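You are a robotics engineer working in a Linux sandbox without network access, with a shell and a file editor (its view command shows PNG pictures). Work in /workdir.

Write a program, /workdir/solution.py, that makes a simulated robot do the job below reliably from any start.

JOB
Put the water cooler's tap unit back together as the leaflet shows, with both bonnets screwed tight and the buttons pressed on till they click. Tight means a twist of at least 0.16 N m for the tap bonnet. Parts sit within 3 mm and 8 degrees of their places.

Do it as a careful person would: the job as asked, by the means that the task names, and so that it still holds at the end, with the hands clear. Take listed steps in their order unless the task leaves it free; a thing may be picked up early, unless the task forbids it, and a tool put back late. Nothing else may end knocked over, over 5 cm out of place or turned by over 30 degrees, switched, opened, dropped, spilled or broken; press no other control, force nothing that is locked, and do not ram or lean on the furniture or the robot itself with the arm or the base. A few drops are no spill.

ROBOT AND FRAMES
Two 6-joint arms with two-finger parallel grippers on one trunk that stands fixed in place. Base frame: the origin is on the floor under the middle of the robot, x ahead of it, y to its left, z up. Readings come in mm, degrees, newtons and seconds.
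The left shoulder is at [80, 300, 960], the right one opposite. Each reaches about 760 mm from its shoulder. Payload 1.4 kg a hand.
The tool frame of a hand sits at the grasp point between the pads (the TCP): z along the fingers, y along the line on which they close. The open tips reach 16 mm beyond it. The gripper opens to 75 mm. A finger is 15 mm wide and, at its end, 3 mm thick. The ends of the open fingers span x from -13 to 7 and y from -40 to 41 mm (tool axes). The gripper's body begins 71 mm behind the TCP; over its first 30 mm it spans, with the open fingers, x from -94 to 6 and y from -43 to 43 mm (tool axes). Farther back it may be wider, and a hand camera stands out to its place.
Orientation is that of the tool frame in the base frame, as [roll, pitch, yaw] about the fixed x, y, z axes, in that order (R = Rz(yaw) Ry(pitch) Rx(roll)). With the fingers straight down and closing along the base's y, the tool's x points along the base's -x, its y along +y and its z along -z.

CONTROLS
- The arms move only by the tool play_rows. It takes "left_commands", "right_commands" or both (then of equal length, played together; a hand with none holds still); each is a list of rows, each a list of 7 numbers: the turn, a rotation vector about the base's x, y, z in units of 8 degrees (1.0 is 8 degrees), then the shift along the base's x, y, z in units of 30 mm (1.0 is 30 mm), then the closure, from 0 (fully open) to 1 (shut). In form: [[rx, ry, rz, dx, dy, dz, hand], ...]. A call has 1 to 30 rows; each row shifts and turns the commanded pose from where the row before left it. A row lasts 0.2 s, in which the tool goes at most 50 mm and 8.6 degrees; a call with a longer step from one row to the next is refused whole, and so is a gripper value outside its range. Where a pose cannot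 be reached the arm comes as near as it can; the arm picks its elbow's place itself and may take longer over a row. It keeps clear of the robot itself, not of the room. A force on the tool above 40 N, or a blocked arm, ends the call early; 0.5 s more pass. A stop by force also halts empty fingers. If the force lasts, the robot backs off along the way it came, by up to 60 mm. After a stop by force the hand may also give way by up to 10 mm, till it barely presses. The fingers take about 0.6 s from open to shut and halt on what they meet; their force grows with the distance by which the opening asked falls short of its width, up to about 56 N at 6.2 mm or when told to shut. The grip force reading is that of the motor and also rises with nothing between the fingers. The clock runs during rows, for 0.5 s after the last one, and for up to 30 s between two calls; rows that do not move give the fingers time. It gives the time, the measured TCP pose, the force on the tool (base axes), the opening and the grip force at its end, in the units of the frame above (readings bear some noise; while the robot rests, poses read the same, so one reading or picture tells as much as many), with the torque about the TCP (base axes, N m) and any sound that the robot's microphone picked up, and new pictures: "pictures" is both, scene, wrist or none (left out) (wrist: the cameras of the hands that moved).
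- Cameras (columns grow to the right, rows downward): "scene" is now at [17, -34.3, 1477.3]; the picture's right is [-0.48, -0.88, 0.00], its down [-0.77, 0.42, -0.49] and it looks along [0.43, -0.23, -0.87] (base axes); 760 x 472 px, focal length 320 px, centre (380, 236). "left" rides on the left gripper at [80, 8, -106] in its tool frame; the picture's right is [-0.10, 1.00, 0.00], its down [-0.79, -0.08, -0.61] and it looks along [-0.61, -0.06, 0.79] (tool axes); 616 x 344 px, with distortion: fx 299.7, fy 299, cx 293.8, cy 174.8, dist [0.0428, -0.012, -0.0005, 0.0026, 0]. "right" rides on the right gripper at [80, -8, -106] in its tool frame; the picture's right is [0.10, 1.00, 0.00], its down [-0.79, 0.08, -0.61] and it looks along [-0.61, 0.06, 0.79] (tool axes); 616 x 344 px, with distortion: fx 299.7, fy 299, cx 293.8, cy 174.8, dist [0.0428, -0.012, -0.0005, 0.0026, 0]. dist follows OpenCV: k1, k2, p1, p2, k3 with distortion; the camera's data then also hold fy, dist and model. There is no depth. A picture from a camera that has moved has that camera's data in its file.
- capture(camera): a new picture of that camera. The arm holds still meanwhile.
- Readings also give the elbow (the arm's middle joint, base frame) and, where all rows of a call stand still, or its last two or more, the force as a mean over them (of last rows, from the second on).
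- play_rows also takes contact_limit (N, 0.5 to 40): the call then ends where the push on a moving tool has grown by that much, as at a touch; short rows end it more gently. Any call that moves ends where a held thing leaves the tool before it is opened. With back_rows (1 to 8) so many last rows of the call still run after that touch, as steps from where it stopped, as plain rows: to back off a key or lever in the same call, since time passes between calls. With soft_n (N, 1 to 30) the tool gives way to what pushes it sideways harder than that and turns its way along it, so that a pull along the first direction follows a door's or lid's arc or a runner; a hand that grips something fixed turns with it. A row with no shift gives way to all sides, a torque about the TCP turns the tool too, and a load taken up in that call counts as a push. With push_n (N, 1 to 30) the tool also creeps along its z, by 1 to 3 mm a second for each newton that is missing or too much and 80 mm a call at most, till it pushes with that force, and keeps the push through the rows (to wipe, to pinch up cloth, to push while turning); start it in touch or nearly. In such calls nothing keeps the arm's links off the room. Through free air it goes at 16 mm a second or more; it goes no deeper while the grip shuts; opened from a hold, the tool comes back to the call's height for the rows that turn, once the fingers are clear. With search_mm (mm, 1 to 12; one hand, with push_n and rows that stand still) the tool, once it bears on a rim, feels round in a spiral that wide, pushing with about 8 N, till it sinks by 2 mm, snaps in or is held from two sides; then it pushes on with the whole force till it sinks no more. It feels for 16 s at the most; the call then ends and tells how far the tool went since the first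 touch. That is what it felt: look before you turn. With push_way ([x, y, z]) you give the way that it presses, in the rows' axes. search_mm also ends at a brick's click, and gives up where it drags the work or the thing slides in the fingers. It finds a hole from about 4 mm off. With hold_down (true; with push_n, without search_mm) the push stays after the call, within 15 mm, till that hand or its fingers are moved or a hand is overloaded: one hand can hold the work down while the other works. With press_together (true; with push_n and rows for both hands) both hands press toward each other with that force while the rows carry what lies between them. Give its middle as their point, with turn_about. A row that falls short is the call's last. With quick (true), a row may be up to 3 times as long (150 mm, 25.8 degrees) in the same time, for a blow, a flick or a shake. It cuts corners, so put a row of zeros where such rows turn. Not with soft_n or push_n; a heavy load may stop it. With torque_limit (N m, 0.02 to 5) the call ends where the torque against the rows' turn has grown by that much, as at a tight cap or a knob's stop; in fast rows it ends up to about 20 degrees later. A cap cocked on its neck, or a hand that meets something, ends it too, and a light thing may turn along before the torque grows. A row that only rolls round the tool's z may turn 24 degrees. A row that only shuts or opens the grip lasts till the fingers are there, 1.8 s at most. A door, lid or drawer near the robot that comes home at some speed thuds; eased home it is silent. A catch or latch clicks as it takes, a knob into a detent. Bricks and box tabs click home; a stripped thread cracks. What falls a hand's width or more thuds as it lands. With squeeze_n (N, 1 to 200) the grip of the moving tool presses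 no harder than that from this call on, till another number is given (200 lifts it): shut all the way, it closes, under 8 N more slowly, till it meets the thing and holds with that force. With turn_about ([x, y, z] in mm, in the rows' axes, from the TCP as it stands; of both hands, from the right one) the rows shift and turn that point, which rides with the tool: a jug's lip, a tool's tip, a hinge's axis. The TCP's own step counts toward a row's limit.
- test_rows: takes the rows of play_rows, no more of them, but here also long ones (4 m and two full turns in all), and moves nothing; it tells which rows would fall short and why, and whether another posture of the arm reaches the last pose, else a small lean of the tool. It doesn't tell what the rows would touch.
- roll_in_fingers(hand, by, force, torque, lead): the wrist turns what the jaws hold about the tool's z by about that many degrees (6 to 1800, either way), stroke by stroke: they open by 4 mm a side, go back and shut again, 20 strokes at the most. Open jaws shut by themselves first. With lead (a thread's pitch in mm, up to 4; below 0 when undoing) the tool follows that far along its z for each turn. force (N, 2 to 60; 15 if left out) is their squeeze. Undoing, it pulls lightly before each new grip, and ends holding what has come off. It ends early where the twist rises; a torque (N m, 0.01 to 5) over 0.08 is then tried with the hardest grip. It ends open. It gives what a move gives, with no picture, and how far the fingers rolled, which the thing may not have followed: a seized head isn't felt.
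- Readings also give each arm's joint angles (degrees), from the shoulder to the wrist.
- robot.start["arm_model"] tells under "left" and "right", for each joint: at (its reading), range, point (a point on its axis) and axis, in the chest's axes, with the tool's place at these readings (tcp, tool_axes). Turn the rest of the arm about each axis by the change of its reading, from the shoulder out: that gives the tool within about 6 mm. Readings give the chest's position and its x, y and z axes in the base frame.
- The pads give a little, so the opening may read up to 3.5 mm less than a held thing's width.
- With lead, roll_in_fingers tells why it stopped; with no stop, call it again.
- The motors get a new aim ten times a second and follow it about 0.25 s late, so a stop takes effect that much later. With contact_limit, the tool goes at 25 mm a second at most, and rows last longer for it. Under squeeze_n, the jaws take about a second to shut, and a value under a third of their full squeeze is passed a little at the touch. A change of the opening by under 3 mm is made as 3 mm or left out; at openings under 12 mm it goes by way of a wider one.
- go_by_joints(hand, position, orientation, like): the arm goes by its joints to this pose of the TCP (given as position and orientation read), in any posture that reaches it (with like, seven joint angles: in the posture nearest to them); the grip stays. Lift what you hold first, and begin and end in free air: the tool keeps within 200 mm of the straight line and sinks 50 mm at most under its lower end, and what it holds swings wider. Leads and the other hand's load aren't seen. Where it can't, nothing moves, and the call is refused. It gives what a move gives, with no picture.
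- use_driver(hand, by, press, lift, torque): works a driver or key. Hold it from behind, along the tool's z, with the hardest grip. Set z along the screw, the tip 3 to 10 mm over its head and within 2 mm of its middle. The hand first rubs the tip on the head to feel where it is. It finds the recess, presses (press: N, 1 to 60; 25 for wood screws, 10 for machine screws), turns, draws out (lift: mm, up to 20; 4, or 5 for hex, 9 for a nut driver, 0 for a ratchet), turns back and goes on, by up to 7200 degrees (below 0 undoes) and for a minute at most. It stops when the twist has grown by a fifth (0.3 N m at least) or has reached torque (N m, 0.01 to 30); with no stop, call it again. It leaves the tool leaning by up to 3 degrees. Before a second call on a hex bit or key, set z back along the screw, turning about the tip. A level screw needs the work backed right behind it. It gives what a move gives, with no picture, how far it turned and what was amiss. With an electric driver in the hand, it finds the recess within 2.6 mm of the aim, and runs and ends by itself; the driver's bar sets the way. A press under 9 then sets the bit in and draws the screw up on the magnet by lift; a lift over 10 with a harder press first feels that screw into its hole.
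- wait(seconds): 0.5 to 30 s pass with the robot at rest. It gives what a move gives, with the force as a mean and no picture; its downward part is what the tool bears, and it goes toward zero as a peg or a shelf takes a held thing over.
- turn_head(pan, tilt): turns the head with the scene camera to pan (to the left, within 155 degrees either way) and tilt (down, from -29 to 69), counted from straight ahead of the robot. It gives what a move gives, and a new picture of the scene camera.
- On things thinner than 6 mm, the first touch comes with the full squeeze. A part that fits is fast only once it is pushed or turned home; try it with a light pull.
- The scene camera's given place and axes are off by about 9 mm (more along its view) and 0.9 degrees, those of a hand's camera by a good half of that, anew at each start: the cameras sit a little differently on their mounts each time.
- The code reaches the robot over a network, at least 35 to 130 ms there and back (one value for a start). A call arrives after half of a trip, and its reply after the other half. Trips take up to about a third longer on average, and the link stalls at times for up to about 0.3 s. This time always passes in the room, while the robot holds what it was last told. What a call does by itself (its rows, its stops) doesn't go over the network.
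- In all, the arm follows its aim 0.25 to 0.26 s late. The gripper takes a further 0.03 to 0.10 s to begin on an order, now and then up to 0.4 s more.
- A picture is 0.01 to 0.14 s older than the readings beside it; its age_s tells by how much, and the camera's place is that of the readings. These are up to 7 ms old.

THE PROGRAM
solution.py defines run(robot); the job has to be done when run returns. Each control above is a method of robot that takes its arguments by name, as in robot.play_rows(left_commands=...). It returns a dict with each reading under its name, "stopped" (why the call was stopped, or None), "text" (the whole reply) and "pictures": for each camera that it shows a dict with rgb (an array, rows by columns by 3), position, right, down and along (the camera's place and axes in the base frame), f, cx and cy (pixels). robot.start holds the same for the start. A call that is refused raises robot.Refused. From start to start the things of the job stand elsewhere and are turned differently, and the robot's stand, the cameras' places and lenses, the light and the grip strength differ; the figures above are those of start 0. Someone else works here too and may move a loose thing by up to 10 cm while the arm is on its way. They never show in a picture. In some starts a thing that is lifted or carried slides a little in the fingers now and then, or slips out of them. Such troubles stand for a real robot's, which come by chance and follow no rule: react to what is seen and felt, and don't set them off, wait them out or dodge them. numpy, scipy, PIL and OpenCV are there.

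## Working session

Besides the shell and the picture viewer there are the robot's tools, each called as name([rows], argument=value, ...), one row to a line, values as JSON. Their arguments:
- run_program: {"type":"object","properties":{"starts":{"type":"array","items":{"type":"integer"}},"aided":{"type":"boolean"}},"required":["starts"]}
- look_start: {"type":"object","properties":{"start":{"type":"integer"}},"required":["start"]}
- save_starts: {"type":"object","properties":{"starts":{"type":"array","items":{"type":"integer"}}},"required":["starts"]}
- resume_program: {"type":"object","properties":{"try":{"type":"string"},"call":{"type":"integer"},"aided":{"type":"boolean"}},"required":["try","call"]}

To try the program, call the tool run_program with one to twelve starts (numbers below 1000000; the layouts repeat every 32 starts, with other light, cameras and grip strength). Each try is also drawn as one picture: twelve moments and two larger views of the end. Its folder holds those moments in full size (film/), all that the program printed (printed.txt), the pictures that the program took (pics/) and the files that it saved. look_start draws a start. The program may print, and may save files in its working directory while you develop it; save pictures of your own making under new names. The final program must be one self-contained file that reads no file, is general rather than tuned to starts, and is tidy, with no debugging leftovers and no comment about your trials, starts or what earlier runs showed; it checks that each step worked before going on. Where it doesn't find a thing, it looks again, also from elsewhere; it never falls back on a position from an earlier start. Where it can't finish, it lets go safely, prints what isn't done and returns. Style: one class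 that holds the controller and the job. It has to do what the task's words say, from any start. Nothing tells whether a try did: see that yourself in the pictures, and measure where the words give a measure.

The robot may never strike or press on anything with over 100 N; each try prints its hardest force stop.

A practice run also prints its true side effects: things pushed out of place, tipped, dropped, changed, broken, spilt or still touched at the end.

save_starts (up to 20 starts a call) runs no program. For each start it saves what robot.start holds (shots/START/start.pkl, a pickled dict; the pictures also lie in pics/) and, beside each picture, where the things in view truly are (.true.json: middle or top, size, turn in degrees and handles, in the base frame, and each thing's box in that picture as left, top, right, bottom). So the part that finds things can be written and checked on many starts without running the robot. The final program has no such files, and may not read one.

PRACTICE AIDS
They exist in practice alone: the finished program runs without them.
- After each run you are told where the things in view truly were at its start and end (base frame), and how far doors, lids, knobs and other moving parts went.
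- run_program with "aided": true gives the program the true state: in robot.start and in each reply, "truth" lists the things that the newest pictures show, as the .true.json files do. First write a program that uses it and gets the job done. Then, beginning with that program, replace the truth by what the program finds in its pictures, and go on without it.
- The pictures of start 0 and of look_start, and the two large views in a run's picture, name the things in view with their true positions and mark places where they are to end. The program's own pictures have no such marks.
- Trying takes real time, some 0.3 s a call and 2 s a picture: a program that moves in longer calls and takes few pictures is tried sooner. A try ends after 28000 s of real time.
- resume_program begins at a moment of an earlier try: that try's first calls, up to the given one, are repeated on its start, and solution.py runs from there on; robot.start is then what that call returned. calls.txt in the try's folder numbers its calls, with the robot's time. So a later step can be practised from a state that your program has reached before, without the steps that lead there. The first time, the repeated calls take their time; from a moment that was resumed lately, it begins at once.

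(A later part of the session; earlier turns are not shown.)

View /tmp/a.png

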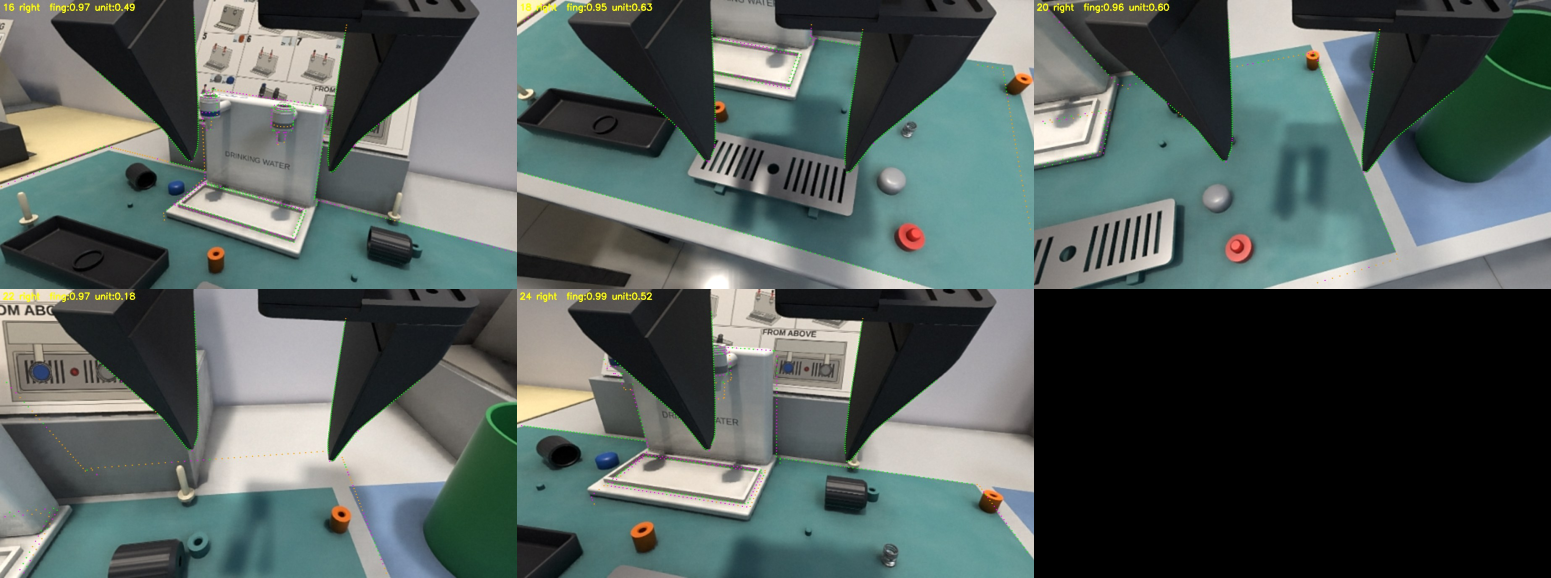

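```bash
cd /workdir && ls -la . src dev && wc -l src/*
```

```text
.:
total 148
drwxr-xr-x  8 agent agent  4096 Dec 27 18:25 .
drwxr-xr-x 22 root  root   4096 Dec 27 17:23 ..
-rw-r--r--  1 agent agent 38823 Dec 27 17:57 all_starts.txt
drwxr-xr-x  2 agent agent  4096 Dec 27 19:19 dev
drwxr-xr-x  2 agent agent  4096 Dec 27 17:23 pics
drwxr-xr-x 41 agent agent  4096 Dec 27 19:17 runs
drwxr-xr-x 34 agent agent  4096 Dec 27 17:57 shots
-rw-r--r--  1 agent agent 66986 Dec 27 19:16 solution.py
drwxr-xr-x  2 agent agent  4096 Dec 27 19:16 src
drwxr-xr-x  3 agent agent  4096 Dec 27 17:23 start0
-rw-r--r--  1 agent agent   742 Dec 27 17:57 tools_list.py

dev:
total 84
drwxr-xr-x 2 agent agent 4096 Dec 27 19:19 .
drwxr-xr-x 8 agent agent 4096 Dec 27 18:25 ..
-rw-r--r-- 1 agent agent 2857 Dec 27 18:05 ba.py
-rw-r--r-- 1 agent agent 2841 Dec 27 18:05 ba2.py
-rw-r--r-- 1 agent agent 1403 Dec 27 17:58 base0.py
-rw-r--r-- 1 agent agent 3477 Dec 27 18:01 base1.py
-rw-r--r-- 1 agent agent  375 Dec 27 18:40 build.py
-rw-r--r-- 1 agent agent 2945 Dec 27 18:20 bundle.py
-rw-r--r-- 1 agent agent 2100 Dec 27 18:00 kin.py
-rw-r--r-- 1 agent agent 1226 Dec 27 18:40 layouts.py
-rw-r--r-- 1 agent agent 1905 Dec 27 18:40 lib.py
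-rw-r--r-- 1 agent agent 1317 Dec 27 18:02 mont.py
-rw-r--r-- 1 agent agent 1090 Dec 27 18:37 om.py
-rw-r--r-- 1 agent agent 1279 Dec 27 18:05 sfm.py
-rw-r--r-- 1 agent agent 1784 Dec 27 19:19 surv.py
-rw-r--r-- 1 agent agent 8602 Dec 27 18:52 x_dev.py
-rw-r--r-- 1 agent agent 1383 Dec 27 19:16 x_e1.py
-rw-r--r-- 1 agent agent 1809 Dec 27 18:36 x_grip.py
-rw-r--r-- 1 agent agent 1523 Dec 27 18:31 x_settle.py

src:
total 84
drwxr-xr-x 2 agent agent  4096 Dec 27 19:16 .
drwxr-xr-x 8 agent agent  4096 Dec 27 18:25 ..
-rw-r--r-- 1 agent agent 15222 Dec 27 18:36 a_geom.py
-rw-r--r-- 1 agent agent  7114 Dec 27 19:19 b_models.py
-rw-r--r-- 1 agent agent  4349 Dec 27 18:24 b_models_dev.py
-rw-r--r-- 1 agent agent 13699 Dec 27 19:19 c_see.py
-rw-r--r-- 1 agent agent 12361 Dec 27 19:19 d_move.py
-rw-r--r-- 1 agent agent  1064 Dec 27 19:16 e_find.py
-rw-r--r-- 1 agent agent  3785 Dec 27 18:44 e_plan.py
-rw-r--r-- 1 agent agent  4059 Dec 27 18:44 f_job.py
  356 src/a_geom.py
  128 src/b_models.py
   74 src/b_models_dev.py
  245 src/c_see.py
  217 src/d_move.py
   16 src/e_find.py
   72 src/e_plan.py
   78 src/f_job.py
 1186 total
```

```bash
cd /workdir && cat src/a_geom.py src/b_models.py
```

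```text
"""Reassembles the tap unit of a water cooler with two soft arms and their cameras.

Lengths are in mm, angles in radians unless a name says otherwise, poses are 4 x 4 matrices.
"""
from itertools import product
from types import SimpleNamespace

import cv2
import numpy as np
from scipy.spatial import ConvexHull
from scipy.spatial.transform import Rotation

DEG = np.pi / 180
X, Y, Z = np.eye(3)
HANDS = ('left', 'right')
TABLE = 740.0


# ---------------------------------------------------------------- poses

def skew(v):
    return np.array([[0, -v[2], v[1]], [v[2], 0, -v[0]], [-v[1], v[0], 0]])


def turn(vector):
    """Pose that turns by a rotation vector."""
    angle, out = np.linalg.norm(vector), np.eye(4)
    if angle > 1e-12:
        k = skew(vector) / angle
        out[:3, :3] += np.sin(angle) * k + (1 - np.cos(angle)) * k @ k
    return out


def shift(x=0, y=0, z=0):
    out = np.eye(4)
    out[:3, 3] = x, y, z
    return out


def pose(rotation, position):
    out = shift(*position)
    out[:3, :3] = rotation[:3, :3]
    return out


def inverse(frame):
    return pose(frame[:3, :3].T, -frame[:3, 3] @ frame[:3, :3])


def carry(frame, points):
    return np.asarray(points) @ frame[:3, :3].T + frame[:3, 3]


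def rotation_vector(frame):
    return Rotation.from_matrix(frame[:3, :3]).as_rotvec()


def unit(v):
    return v / np.maximum(np.linalg.norm(v, axis=-1, keepdims=True), 1e-9)


def wrap(angle):
    return (angle + np.pi) % (2 * np.pi) - np.pi


def azimuth(v):
    return np.arctan2(v[1], v[0])


def tool_axes(heading, lean, roll=0.0):
    """Tool that points down, leant forward by lean along heading, then rolled about itself."""
    return turn(Z * heading) @ turn(Y * (np.pi - lean)) @ turn(Z * roll)


# ---------------------------------------------------------------- the arm

JOINT_AXES = np.array([Z, Y, Y, Y, X, Z])
LINKS = np.array([[0, 0, 0], [20, 0, 0], [0, 0, 264], [-60, 0, 245], [0, 0, 74], [0, 0, 0]])
WRIST_TO_TCP = np.array([44.0, 0, 166.2])
JOINT_LOW = np.array([-140, -85, 22, -86, -84, -115]) * DEG
JOINT_HIGH = np.array([140, 115, 170, 86, 84, 115]) * DEG


def forward(base, joints):
    """Frames of the six joints, then that of the tool."""
    frames = [shift(*base)]
    for link, axis, angle in zip(LINKS, JOINT_AXES, joints):
        frames.append(frames[-1] @ pose(turn(axis * angle), link))
    return np.array(frames[1:] + [frames[-1] @ shift(*WRIST_TO_TCP)])


def joint_twists(frames, about):
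    """Turn and shift of a point on the tool per radian of each joint, as columns."""
    axes = np.einsum('jab,jb->ja', frames[:6, :3, :3], JOINT_AXES)
    return np.vstack([axes.T, np.cross(axes, about - frames[:6, :3, 3]).T])


def backward(base, tool):
    """Joint angles for a tool pose, elbow up; NaN where it is out of reach."""
    wrist = carry(tool, -WRIST_TO_TCP) - base
    heading = azimuth(wrist)
    axes = turn(-Z * heading) @ tool
    pitch = np.arctan2(axes[0, 2], axes[2, 2]) % (2 * np.pi)
    out = np.hypot(*wrist[:2]) - LINKS[1, 0] - LINKS[4, 2] * np.sin(pitch)
    up = wrist[2] - LINKS[4, 2] * np.cos(pitch)
    upper, fore = np.linalg.norm(LINKS[2:4], axis=1)
    cosine = (out ** 2 + up ** 2 - upper ** 2 - fore ** 2) / (2 * upper * fore)
    if abs(cosine) > 1:
        return np.full(6, np.nan)
    bend = np.arccos(cosine)
    shoulder = np.arctan2(out, up) - np.arctan2(fore * np.sin(bend), upper + fore * cosine)
    elbow = bend - np.arctan2(LINKS[3, 0], LINKS[3, 2])
    return np.array([heading, shoulder, elbow, pitch - shoulder - elbow,
                     -np.arcsin(np.clip(axes[1, 2], -1, 1)), np.arctan2(axes[1, 0], axes[1, 1])])


def slack(joints):
    """Angle left to the nearest joint limit; below zero for an impossible posture."""
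    return np.nan_to_num(np.minimum(joints - JOINT_LOW, JOINT_HIGH - joints), nan=-1).min()


# ---------------------------------------------------------------- shapes

def ring(radius, z, sides=24):
    angle = np.arange(sides) * 2 * np.pi / sides
    return np.column_stack([np.cos(angle) * radius * 1.005, np.sin(angle) * radius * 1.005,
                            np.full(sides, z)])


def lathe(*profile, sides=24):
    """Corners of a round piece given as (radius, height) pairs."""
    return np.vstack([ring(radius, z, sides) for radius, z in profile])


def oblong(x, y, z, corner=0.0):
    """Outline of a level rectangle over the ranges x and y, with round corners."""
    points = []
    for quarter, (i, j) in enumerate(((1, 1), (0, 1), (0, 0), (1, 0))):
        for angle in (quarter + np.linspace(0, 1, 4 if corner else 1)) * np.pi / 2:
            points.append([x[i] + corner * (np.cos(angle) + 1 - 2 * i),
                           y[j] + corner * (np.sin(angle) + 1 - 2 * j), z])
    return np.array(points, float)


def block(x, y, z, corner=0.0):
    return np.vstack([oblong(x, y, level, corner) for level in z])


def soft_block(x, y, z, radius):
    """Corners of a box whose edges are all rounded."""
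    levels = []
    for angle in np.linspace(0, np.pi / 2, 4):
        inset, rise = radius * (1 - np.cos(angle)), radius * (1 - np.sin(angle))
        levels.append(block((x[0] + inset, x[1] - inset), (y[0] + inset, y[1] - inset),
                            (z[0] + rise, z[1] - rise), radius - inset + 0.01))
    return np.vstack(levels)


def closed(line):
    return np.vstack([line, line[:1]])


def convex(corners):
    hull, middle = ConvexHull(corners), (corners.min(0) + corners.max(0)) / 2
    return SimpleNamespace(corners=corners, hull=hull, planes=np.unique(hull.equations.round(4), axis=0),
                           middle=middle, radius=np.linalg.norm(corners - middle, axis=1).max())


def shape(solids, lines=(), blanks=(), walls=None):
    """Model of convex solids, which show edges, marked lines, and blanks, which show none.

    A hollow thing gives the walls that really take up room and hide other things.
    """
    pieces, ends, faces, first = [convex(corners) for corners in [*solids, *blanks]], [], [], 0
    for piece in pieces[:len(solids)]:
        planes = piece.hull.equations
        for k, near in enumerate(piece.hull.neighbors.T):
            real = (near > np.arange(len(near))) & ((planes * planes[near])[:, :3].sum(1) < 0.9999)
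            ends.append(np.delete(piece.hull.simplices, k, axis=1)[real] + first)
            faces.append(np.stack([planes[real], planes[near[real]]], axis=1))
        first += len(piece.corners)
    for line in lines:
        ends.append(np.arange(len(line) - 1)[:, None] + [first, first + 1])
        faces.append(np.tile([0, 0, 0, 1.0], (len(line) - 1, 2, 1)))
        first += len(line)
    corners, faces = np.vstack([*solids, *lines, *blanks]), np.vstack(faces)
    middle = (corners.min(0) + corners.max(0)) / 2
    return SimpleNamespace(pieces=pieces, walls=[convex(wall) for wall in walls] if walls else pieces,
                           corners=corners, ends=np.vstack(ends), faces=faces, middle=middle,
                           sharp=(faces[:, 0, :3] * faces[:, 1, :3]).sum(1) < 0.65,
                           radius=np.linalg.norm(corners - middle, axis=1).max())


def skin(pieces, spacing):
    """Points spread over the surface of convex pieces."""
    points = []
    for piece in pieces:
        for a, b, c in piece.corners[piece.hull.simplices]:
            count = int(2 * max(np.linalg.norm([a - b, b - c, c - a], axis=1)) / spacing) + 1
            u, v = np.mgrid[:count + 1, :count + 1].reshape(2, -1, 1) / count
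            points.append((a + u * (b - a) + v * (c - a))[(u + v)[:, 0] < 1.001])
    points = np.vstack(points)
    points = points[np.argsort(-np.linalg.norm(points - points.mean(0), axis=1))]
    return points[np.unique(np.floor(points / spacing).astype(int), axis=0, return_index=True)[1]]


def bounds(frame, corners):
    """Obstacle round the corners: its inverse pose, half sizes and the radius of its upright edges."""
    middle, half = (corners.min(0) + corners.max(0)) / 2, np.ptp(corners, axis=0) / 2
    is_round = np.linalg.norm((corners - middle)[:, :2], axis=1).max() < 1.05 * half[:2].min()
    return np.r_[inverse(frame @ shift(*middle))[:3].ravel(), half, half[:2].min() * is_round]


def distances(obstacles, points):
    """Signed distance from each obstacle to each point."""
    back, corner = obstacles[:, :12].reshape(-1, 3, 4), obstacles[:, 15:]
    x, y, z = (np.abs(back[..., :3] @ points.T + back[..., 3:]) - obstacles[:, 12:15, None]).swapaxes(0, 1)
    x, y = x + corner, y + corner
    flat = np.hypot(x.clip(0), y.clip(0)) + np.maximum(x, y).clip(max=0) - corner
    return np.hypot(flat.clip(0), z.clip(0)) + np.maximum(flat, z).clip(max=0)


def hidden(pieces, eye, points, margin):
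    """Which points the pieces, grown by margin, hide from the eye."""
    out, rays = np.zeros(len(points), bool), eye - points
    length = np.maximum((rays ** 2).sum(1), 1e-9)
    for piece in pieces:
        along = np.clip(((piece.middle - points) * rays).sum(1) / length, 0, 1)
        miss = np.linalg.norm(points + along[:, None] * rays - piece.middle, axis=1)
        near = np.flatnonzero((miss < piece.radius + margin) & ~out)
        if len(near):
            height = points[near] @ piece.planes[:, :3].T + piece.planes[:, 3] - margin
            rate = rays[near] @ piece.planes[:, :3].T
            crossing = -height / np.where(np.abs(rate) < 1e-9, 1e-9, rate)
            enter = np.where(rate <= -1e-9, crossing, 0).max(1).clip(0)
            leave = np.where(rate <= -1e-9, 1, crossing).min(1).clip(max=1)
            out[near] = enter < leave
    return out


# ---------------------------------------------------------------- pictures

def camera_pose(picture):
    axes = np.array([picture['right'], picture['down'], picture['along']], float).T
    return pose(Rotation.from_matrix(axes).as_matrix(), picture['position'])


def lens_of(picture):
    return SimpleNamespace(focal=np.array([picture['f'], picture.get('fy', picture['f'])]),
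                           centre=np.array([picture['cx'], picture['cy']]),
                           dist=np.array(picture.get('dist', np.zeros(5)), float),
                           size=np.array(picture['rgb'].shape[1::-1]))


def bend_rays(lens, flat):
    x, y = flat.T
    k1, k2, p1, p2, k3 = lens.dist
    r2 = np.minimum(x * x + y * y, 2.5)
    radial = 1 + r2 * (k1 + r2 * (k2 + r2 * k3))
    return np.column_stack([x * radial + 2 * p1 * x * y + p2 * (r2 + 2 * x * x),
                            y * radial + p1 * (r2 + 2 * y * y) + 2 * p2 * x * y])


def project(lens, points):
    """Pixels of points given in the camera's frame."""
    flat = np.clip(points[:, :2] / np.maximum(points[:, 2:], 1), -5, 5)
    return bend_rays(lens, flat) * lens.focal + lens.centre


def rays_of(lens, pixels):
    seen = (np.reshape(pixels, (-1, 2)) - lens.centre) / lens.focal
    flat = seen.copy()
    for _ in range(5):
        flat += seen - bend_rays(lens, flat)
    return np.column_stack([flat, np.ones(len(flat))])


def in_picture(lens, pixels, border):
    return ((pixels > border) & (pixels < lens.size - 1 - border)).all(-1)


def sample(image, pixels):
    grid = pixels.astype(np.float32).reshape(len(pixels), -1, 2)
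    values = cv2.remap(image, grid, None, cv2.INTER_LINEAR, borderMode=cv2.BORDER_REPLICATE)
    return values.reshape(pixels.shape[:-1] + image.shape[2:])


def outline(model, lens, placed, spacing):
    """Points along the edges that a model shows to a camera, with the edges' directions."""
    eye = inverse(placed)[:3, 3]
    front = model.faces[..., :3] @ eye + model.faces[..., 3] > 0
    rim = front[:, 0] != front[:, 1]
    edges = np.flatnonzero(rim | (model.sharp & front.all(1)))
    start, end = model.corners[model.ends[edges].T]
    depth = np.maximum(np.linalg.norm((start + end) / 2 - eye, axis=1), 40)
    across = np.linalg.norm(np.cross(end - start, unit((start + end) / 2 - eye)), axis=1)
    steps = np.r_[0, np.cumsum(across * lens.focal[0] / depth / spacing)]
    marks = np.arange(0.5, steps[-1])
    which = np.searchsorted(steps, marks) - 1
    share = (marks - steps[which]) / np.diff(steps)[which]
    points = start[which] + share[:, None] * (end - start)[which]
    way = unit(end - start)[which]
    outward = model.faces[edges[which], :, :3].sum(1) * rim[edges[which], None]
    way[(np.cross(way, points - eye) * outward).sum(1) < 0] *= -1
    return SimpleNamespace(points=points, way=way, rim=rim[edges[which]], edge=edges[which], share=share)


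def subset(record, keep):
    return SimpleNamespace(**{name: value[keep] for name, value in vars(record).items()})


def pixel_rates(lens, camera, points):
    """How the pixels of world points move with a twist (turn about the origin, shift)."""
    local = carry(inverse(camera), points)
    rates = np.zeros((len(points), 2, 3))
    rates[:, 0, 0] = rates[:, 1, 1] = 1
    rates[:, :, 2] = -local[:, :2] / local[:, 2:]
    rates = (rates * lens.focal[:, None] / local[:, 2, None, None]) @ camera[:3, :3].T
    return np.concatenate([np.cross(points[:, None], rates), rates], axis=2)


def edge_image(rgb):
    """Picture in which changes of hue count for more than shadows, scaled by its grain."""
    image = cv2.GaussianBlur(rgb.astype(np.float32), (0, 0), 0.6)
    red, green, blue = cv2.split(image)
    image = cv2.merge([(red + green + blue) / 3, 0.8 * (red - green), 0.6 * (blue - (red + green) / 2)])
    grain = np.median(np.linalg.norm(image[:, 2:] - image[:, :-2], axis=2))
    return image / max(grain, 1.0)


def find_edges(image, pixels, normals, reach):
    """Offset along each normal to the likeliest edge within reach, and that edge's strength."""
    steps = np.arange(-np.ceil(reach) - 1.5, np.ceil(reach) + 1.6, 0.5)
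    tangents = normals[:, ::-1] * [1, -1]
    grid = (pixels[:, None, None] + steps[:, None, None] * normals[:, None, None]
            + np.array([-1.2, 0, 1.2])[:, None] * tangents[:, None, None])
    profile = sample(image, grid).mean(2)
    slope, steps = np.linalg.norm(profile[:, 4:] - profile[:, :-4], axis=2), steps[2:-2]
    before, here, after = slope[:, :-2], slope[:, 1:-1], slope[:, 2:]
    merit = (here >= before) * (here > after) * np.sqrt(here) * np.exp(-0.7 * (steps[1:-1] / reach) ** 2)
    rows, best = np.arange(len(pixels)), merit.argmax(1)
    before, here, after = before[rows, best], here[rows, best], after[rows, best]
    offset = steps[1:-1][best] + 0.25 * (after - before) / np.maximum(2 * here - before - after, 1e-6)
    found = merit[rows, best] > 0
    return np.where(found, offset, 0), here * found


def edge_maps(image):
    """For eight directions, how clearly an edge with that normal runs through each pixel."""
    dx, dy = (cv2.Sobel(image, cv2.CV_32F, *order) / 4 for order in ((1, 0), (0, 1)))
    a, b = (cv2.GaussianBlur(v.sum(2), (0, 0), 0.8) for v in (dx * dx - dy * dy, 2 * dx * dy))
    power = cv2.GaussianBlur((dx * dx + dy * dy).sum(2), (0, 0), 0.8)
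    clear = np.hypot(a, b) + 1e-6
    strength = clear / (power + 2.0) * power ** 0.25 / (power ** 0.25 + 1)
    return [strength * np.maximum((a * np.cos(t) + b * np.sin(t)) / clear, 0).astype(np.float32) ** 2
            for t in np.arange(8, dtype=np.float32) * np.float32(np.pi / 4)]


# ---------------------------------------------------------------- models
# A thing's origin is the middle of its foot, z up. The unit's origin is under its pan's middle,
# x towards its back wall.

TAP_SPACING, TAP_TOP = 52.1, 178.0


def finger_shape(side):
    outer = np.array([[6.3, 0.6, 15.9], [7.3, 2.2, 12.4], [5.9, 7.7, -9.6], [6.5, 9.7, -17.6],
                      [6.3, 16.3, -32.6], [6.3, 21, -43.6]])
    inner = np.array([[-2.2, 0, 15.6], [-7.4, 0, 12.4], [-20.7, 0.2, -2.6], [-34.7, 1.25, -17.6],
                      [-46.5, 2, -30.6], [-52, 2.6, -35.6]])
    cuts = np.stack([outer, inner, outer * [1, 0, 1] + inner * Y, inner + 2.5 * Y], axis=1)
    blanks = [np.vstack(cuts[:3]), np.vstack(cuts[2:]),
              np.vstack([cuts[5], block((-94, 6.5), (2, 25.5), (-71, -53))])]
    return shape([], [np.vstack([outer[::-1], inner]) * [1, side, 1]], [b * [1, side, 1] for b in blanks])


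def unit_shape():
    solids = [soft_block((-48.3, 81.7), (-100, 100), (-20, 12.2), 3.3),
              soft_block((46, 80.2), (-95.3, 95.3), (0, 168.1), 6)]
    lines = [oblong((-29.8, 29.8), (-85.8, 85.8), 17.8), oblong((-33.9, 33.9), (-89.9, 89.9), 17.8)]
    blanks = []
    for side in (1, -1):
        tap = shift(y=side * TAP_SPACING)
        solids += [carry(tap, lathe((13, 151.9), (13.3, TAP_TOP))),
                   carry(tap, lathe((4.1, 131.9), (6.5, 153), sides=16))]
        lines += [carry(tap, ring(9.3, TAP_TOP)), carry(tap, ring(13.1, 159))]
        blanks.append(carry(tap @ shift(z=160) @ turn(Y * np.pi / 2), lathe((6.5, 12), (6.5, 48), sides=8)))
    return shape(solids, [closed(line) for line in lines], blanks)


def pan_shape():
    walls = [block((-29, 29), (-85, 85), (0, 2))]
    for side in (1, -1):
        walls += [block((26.7 * side, 29 * side), (-85, 85), (0, 23.5)),
                  block((-29, 29), (82.7 * side, 85 * side), (0, 23.5))]
    body = np.vstack([oblong((-28.3, 28.3), (-84.2, 84.2), 0, 4.5), oblong((-29, 29), (-85, 85), 23.5, 4.5)])
    return shape([body, lathe((12.8, 3), (12.8, 6.8))], [closed(oblong((-26.7, 26.7), (-82.7, 82.7), 23.5, 3))], walls=walls)


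def grille_shape():
    slots = [oblong((-18.9, 18.9), (side * (18 + 9 * k) - 1.85, side * (18 + 9 * k) + 1.85), 9)
             for k in range(7) for side in (1, -1)]
    lines = [closed(line) for line in [ring(6, 9), oblong((-29.1, 29.1), (-85.2, 85.2), 9, 5.3), *slots]]
    return shape([], lines, [block((-29, 29), (-85, 85), (7, 9), 5.3), block((-26, 26), (-82, 82), (0, 7))])


FINGERS = [finger_shape(side) for side in (1, -1)]
PALM = shape([block((-94, 6), (-37, 37), (-91, -66)), block((-87, -1), (-43, 43), (-91, -71)),
              block((-93, -70), (-15, 15), (-109, -91)), lathe((28, -150), (28, -91), sides=12) - 44 * X])
STALK = shape([block((-17, 72), (-12, 12), (-126, -115)),
               np.array([[x, y, z] for x, z in ((80, -103), (98, -118), (85, -134), (67, -120)) for y in (-21, 21)], float)])
UNIT = unit_shape()
MAT = shape([], [closed(oblong((-223.5, 91.5), (-380, 380), 0))])
SHAPES = {
    'pan': pan_shape(),
    'float': shape([lathe((10.9, 0), (10.9, 13.6)), lathe((5, 13), (5, 21.2), (3.5, 23.7), sides=16)]),
    'grille': grille_shape(),
    'seal': shape([lathe((7.4, 0), (8.7, 2), (9.05, 21.8))], [closed(ring(3.35, 21.8))]),
    'plunger': shape([lathe((8.55, 11), (8.55, 14.9)), lathe((3.5, 14), (3.5, 50.2), (2.3, 52.9), sides=16),
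                      lathe((1.9, 0), (2.9, 2.6), (2.9, 12), sides=16)]),
    'spring': shape([lathe((5.8, -0.2), (6.35, 1), (6.35, 16), (5.5, 17.3))]),
    'bonnet': shape([lathe((17.3, 0), (17.3, 41.7), (14.7, 46), sides=32)],
                    [closed(ring(14.4, 0)), closed(ring(4.2, 46))]),
    'button': shape([lathe((12.85, 0), (12.8, 13.1), (11.25, 15), (5, 16.7))]),
}

# Balls that cover the arm up to the gripper: joint, centre in that joint's frame, radius.
ARM_BALLS = np.array([[1, 0, 0, z, 48] for z in range(0, 265, 44)]
                     + [[2, -min(z, 60), 0, z, 40] for z in range(35, 246, 35)]
                     + [[3, -50, 0, 35, 38], [3, -55, 0, 74, 42], [4, 0, 0, -5, 42], [4, 0, 0, 30, 30]], float)
MOUNT_PLATE = shape([block((-200, 172), (-405, 405), (798, 864))])
HEAD_POST = block((-60, 60), (-45, 45), (860, 1500))
TABLE_TOP = block((-260, 400), (-1500, 1500), (-60, 0))
# Kept clear, in the mat's frame: the wall, the leaflet and its stand, the next workplaces.
SURROUNDINGS = [(np.eye(4), block((285, 400), (-1500, 1500), (0, 900))),
                (np.eye(4), block((100, 300), (-213, 213), (0, 100))),
                (shift(98, 0, 100) @ turn(Y * 29 * DEG), block((0, 120), (-214, 214), (0, 306))),
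                (np.eye(4), block((-110, 60), (455, 1200), (0, 205))),
                (np.eye(4), block((-260, 300), (440, 1200), (0, 15))),
                (np.eye(4), block((-260, 58), (-1200, -447), (0, 135))),
                (np.eye(4), block((90, 300), (-1200, -490), (0, 400)))]


def arm_balls(frames):
    joints = frames[ARM_BALLS[:, 0].astype(int)]
    return np.einsum('nab,nb->na', joints[:, :3, :3], ARM_BALLS[:, 1:4]) + joints[:, :3, 3]


DRIFT = np.array([0.12, 0.12, 0.12, 0.25, 0.3, 0.25]) * DEG
STIFFNESS = np.array([80, 80, 80, 10, 10, 10]) * 1000.0
FRICTION = np.array([0.22, 0.55, 0.45, 0.36, 0.3, 0.3]) * DEG


def grasp(spot, lean, width, spin=0.0, depth=11.0, merit=0.0):
    """Tool pose in a part's frame, leant by lean degrees, with the fingers reaching down to spot."""
    frame = tool_axes(spin * DEG, lean * DEG) @ shift(z=-depth)
    frame[:3, 3] += np.array(spot) - Z * carry(frame, FINGERS[0].pieces[0].corners)[:, 2].min()
    return SimpleNamespace(hold=frame, width=width, lean=lean, merit=merit)


def round_grasps(low, width, leans, best):
    return [grasp((0, 0, low), lean, width, merit=-abs(lean - best) / 10) for lean in leans]


LEANS = (-20, 0, 15, 25, 35, 42, 48, 53)
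SIDE_LEANS = (-52, -45, -35, -20, 0, 20, 35, 45, 52)
GRASPS = {
    'pan': [grasp((x, 83.8, 12), lean, 2.3) for x in (-12, 0) for lean in SIDE_LEANS]
    + [grasp((-27.8, y, 12), lean, 2.3, 90) for y in (-68, -40, 0, 40, 68) for lean in SIDE_LEANS],
    'float': round_grasps(14.5, 10, LEANS, 50),
    'grille': [grasp((0, y, 2.5), lean, 58, 90) for y in (0, 30, 55, 73) for lean in SIDE_LEANS],
    'seal': round_grasps(14.5, 18, LEANS, 40),
    'plunger': round_grasps(32, 7, LEANS + (65,), 40),
    'spring': round_grasps(5, 12.7, LEANS, 40),
    'bonnet': [grasp((0, 0, 18), lean, 34.6, depth=7, merit=-abs(lean - 70) / 20)
               for lean in (*range(40, 141, 10), *range(-140, -39, 10))],
    'button': round_grasps(3, 25.6, LEANS, 40) + round_grasps(7, 25.6, (56,), 20),
}
# Height of each part's foot in the unit, and how far it sinks from first touch to there.
SEATS = {'pan': (12.2, 6), 'float': (14.5, 4), 'grille': (28.7, 10), 'seal': (166, 12), 'plunger': (177, 11),
         'spring': (192, 38), 'bonnet': (169, 62), 'button': (221.3, 9)}
PAD = np.array([0, 0, 11.0])
TRAY_KINDS = ('pan', 'float', 'grille')
SQUEEZE = {'pan': 200, 'float': 20, 'grille': 200, 'seal': 20, 'plunger': 25, 'spring': 12, 'bonnet': 200, 'button': 200}
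```

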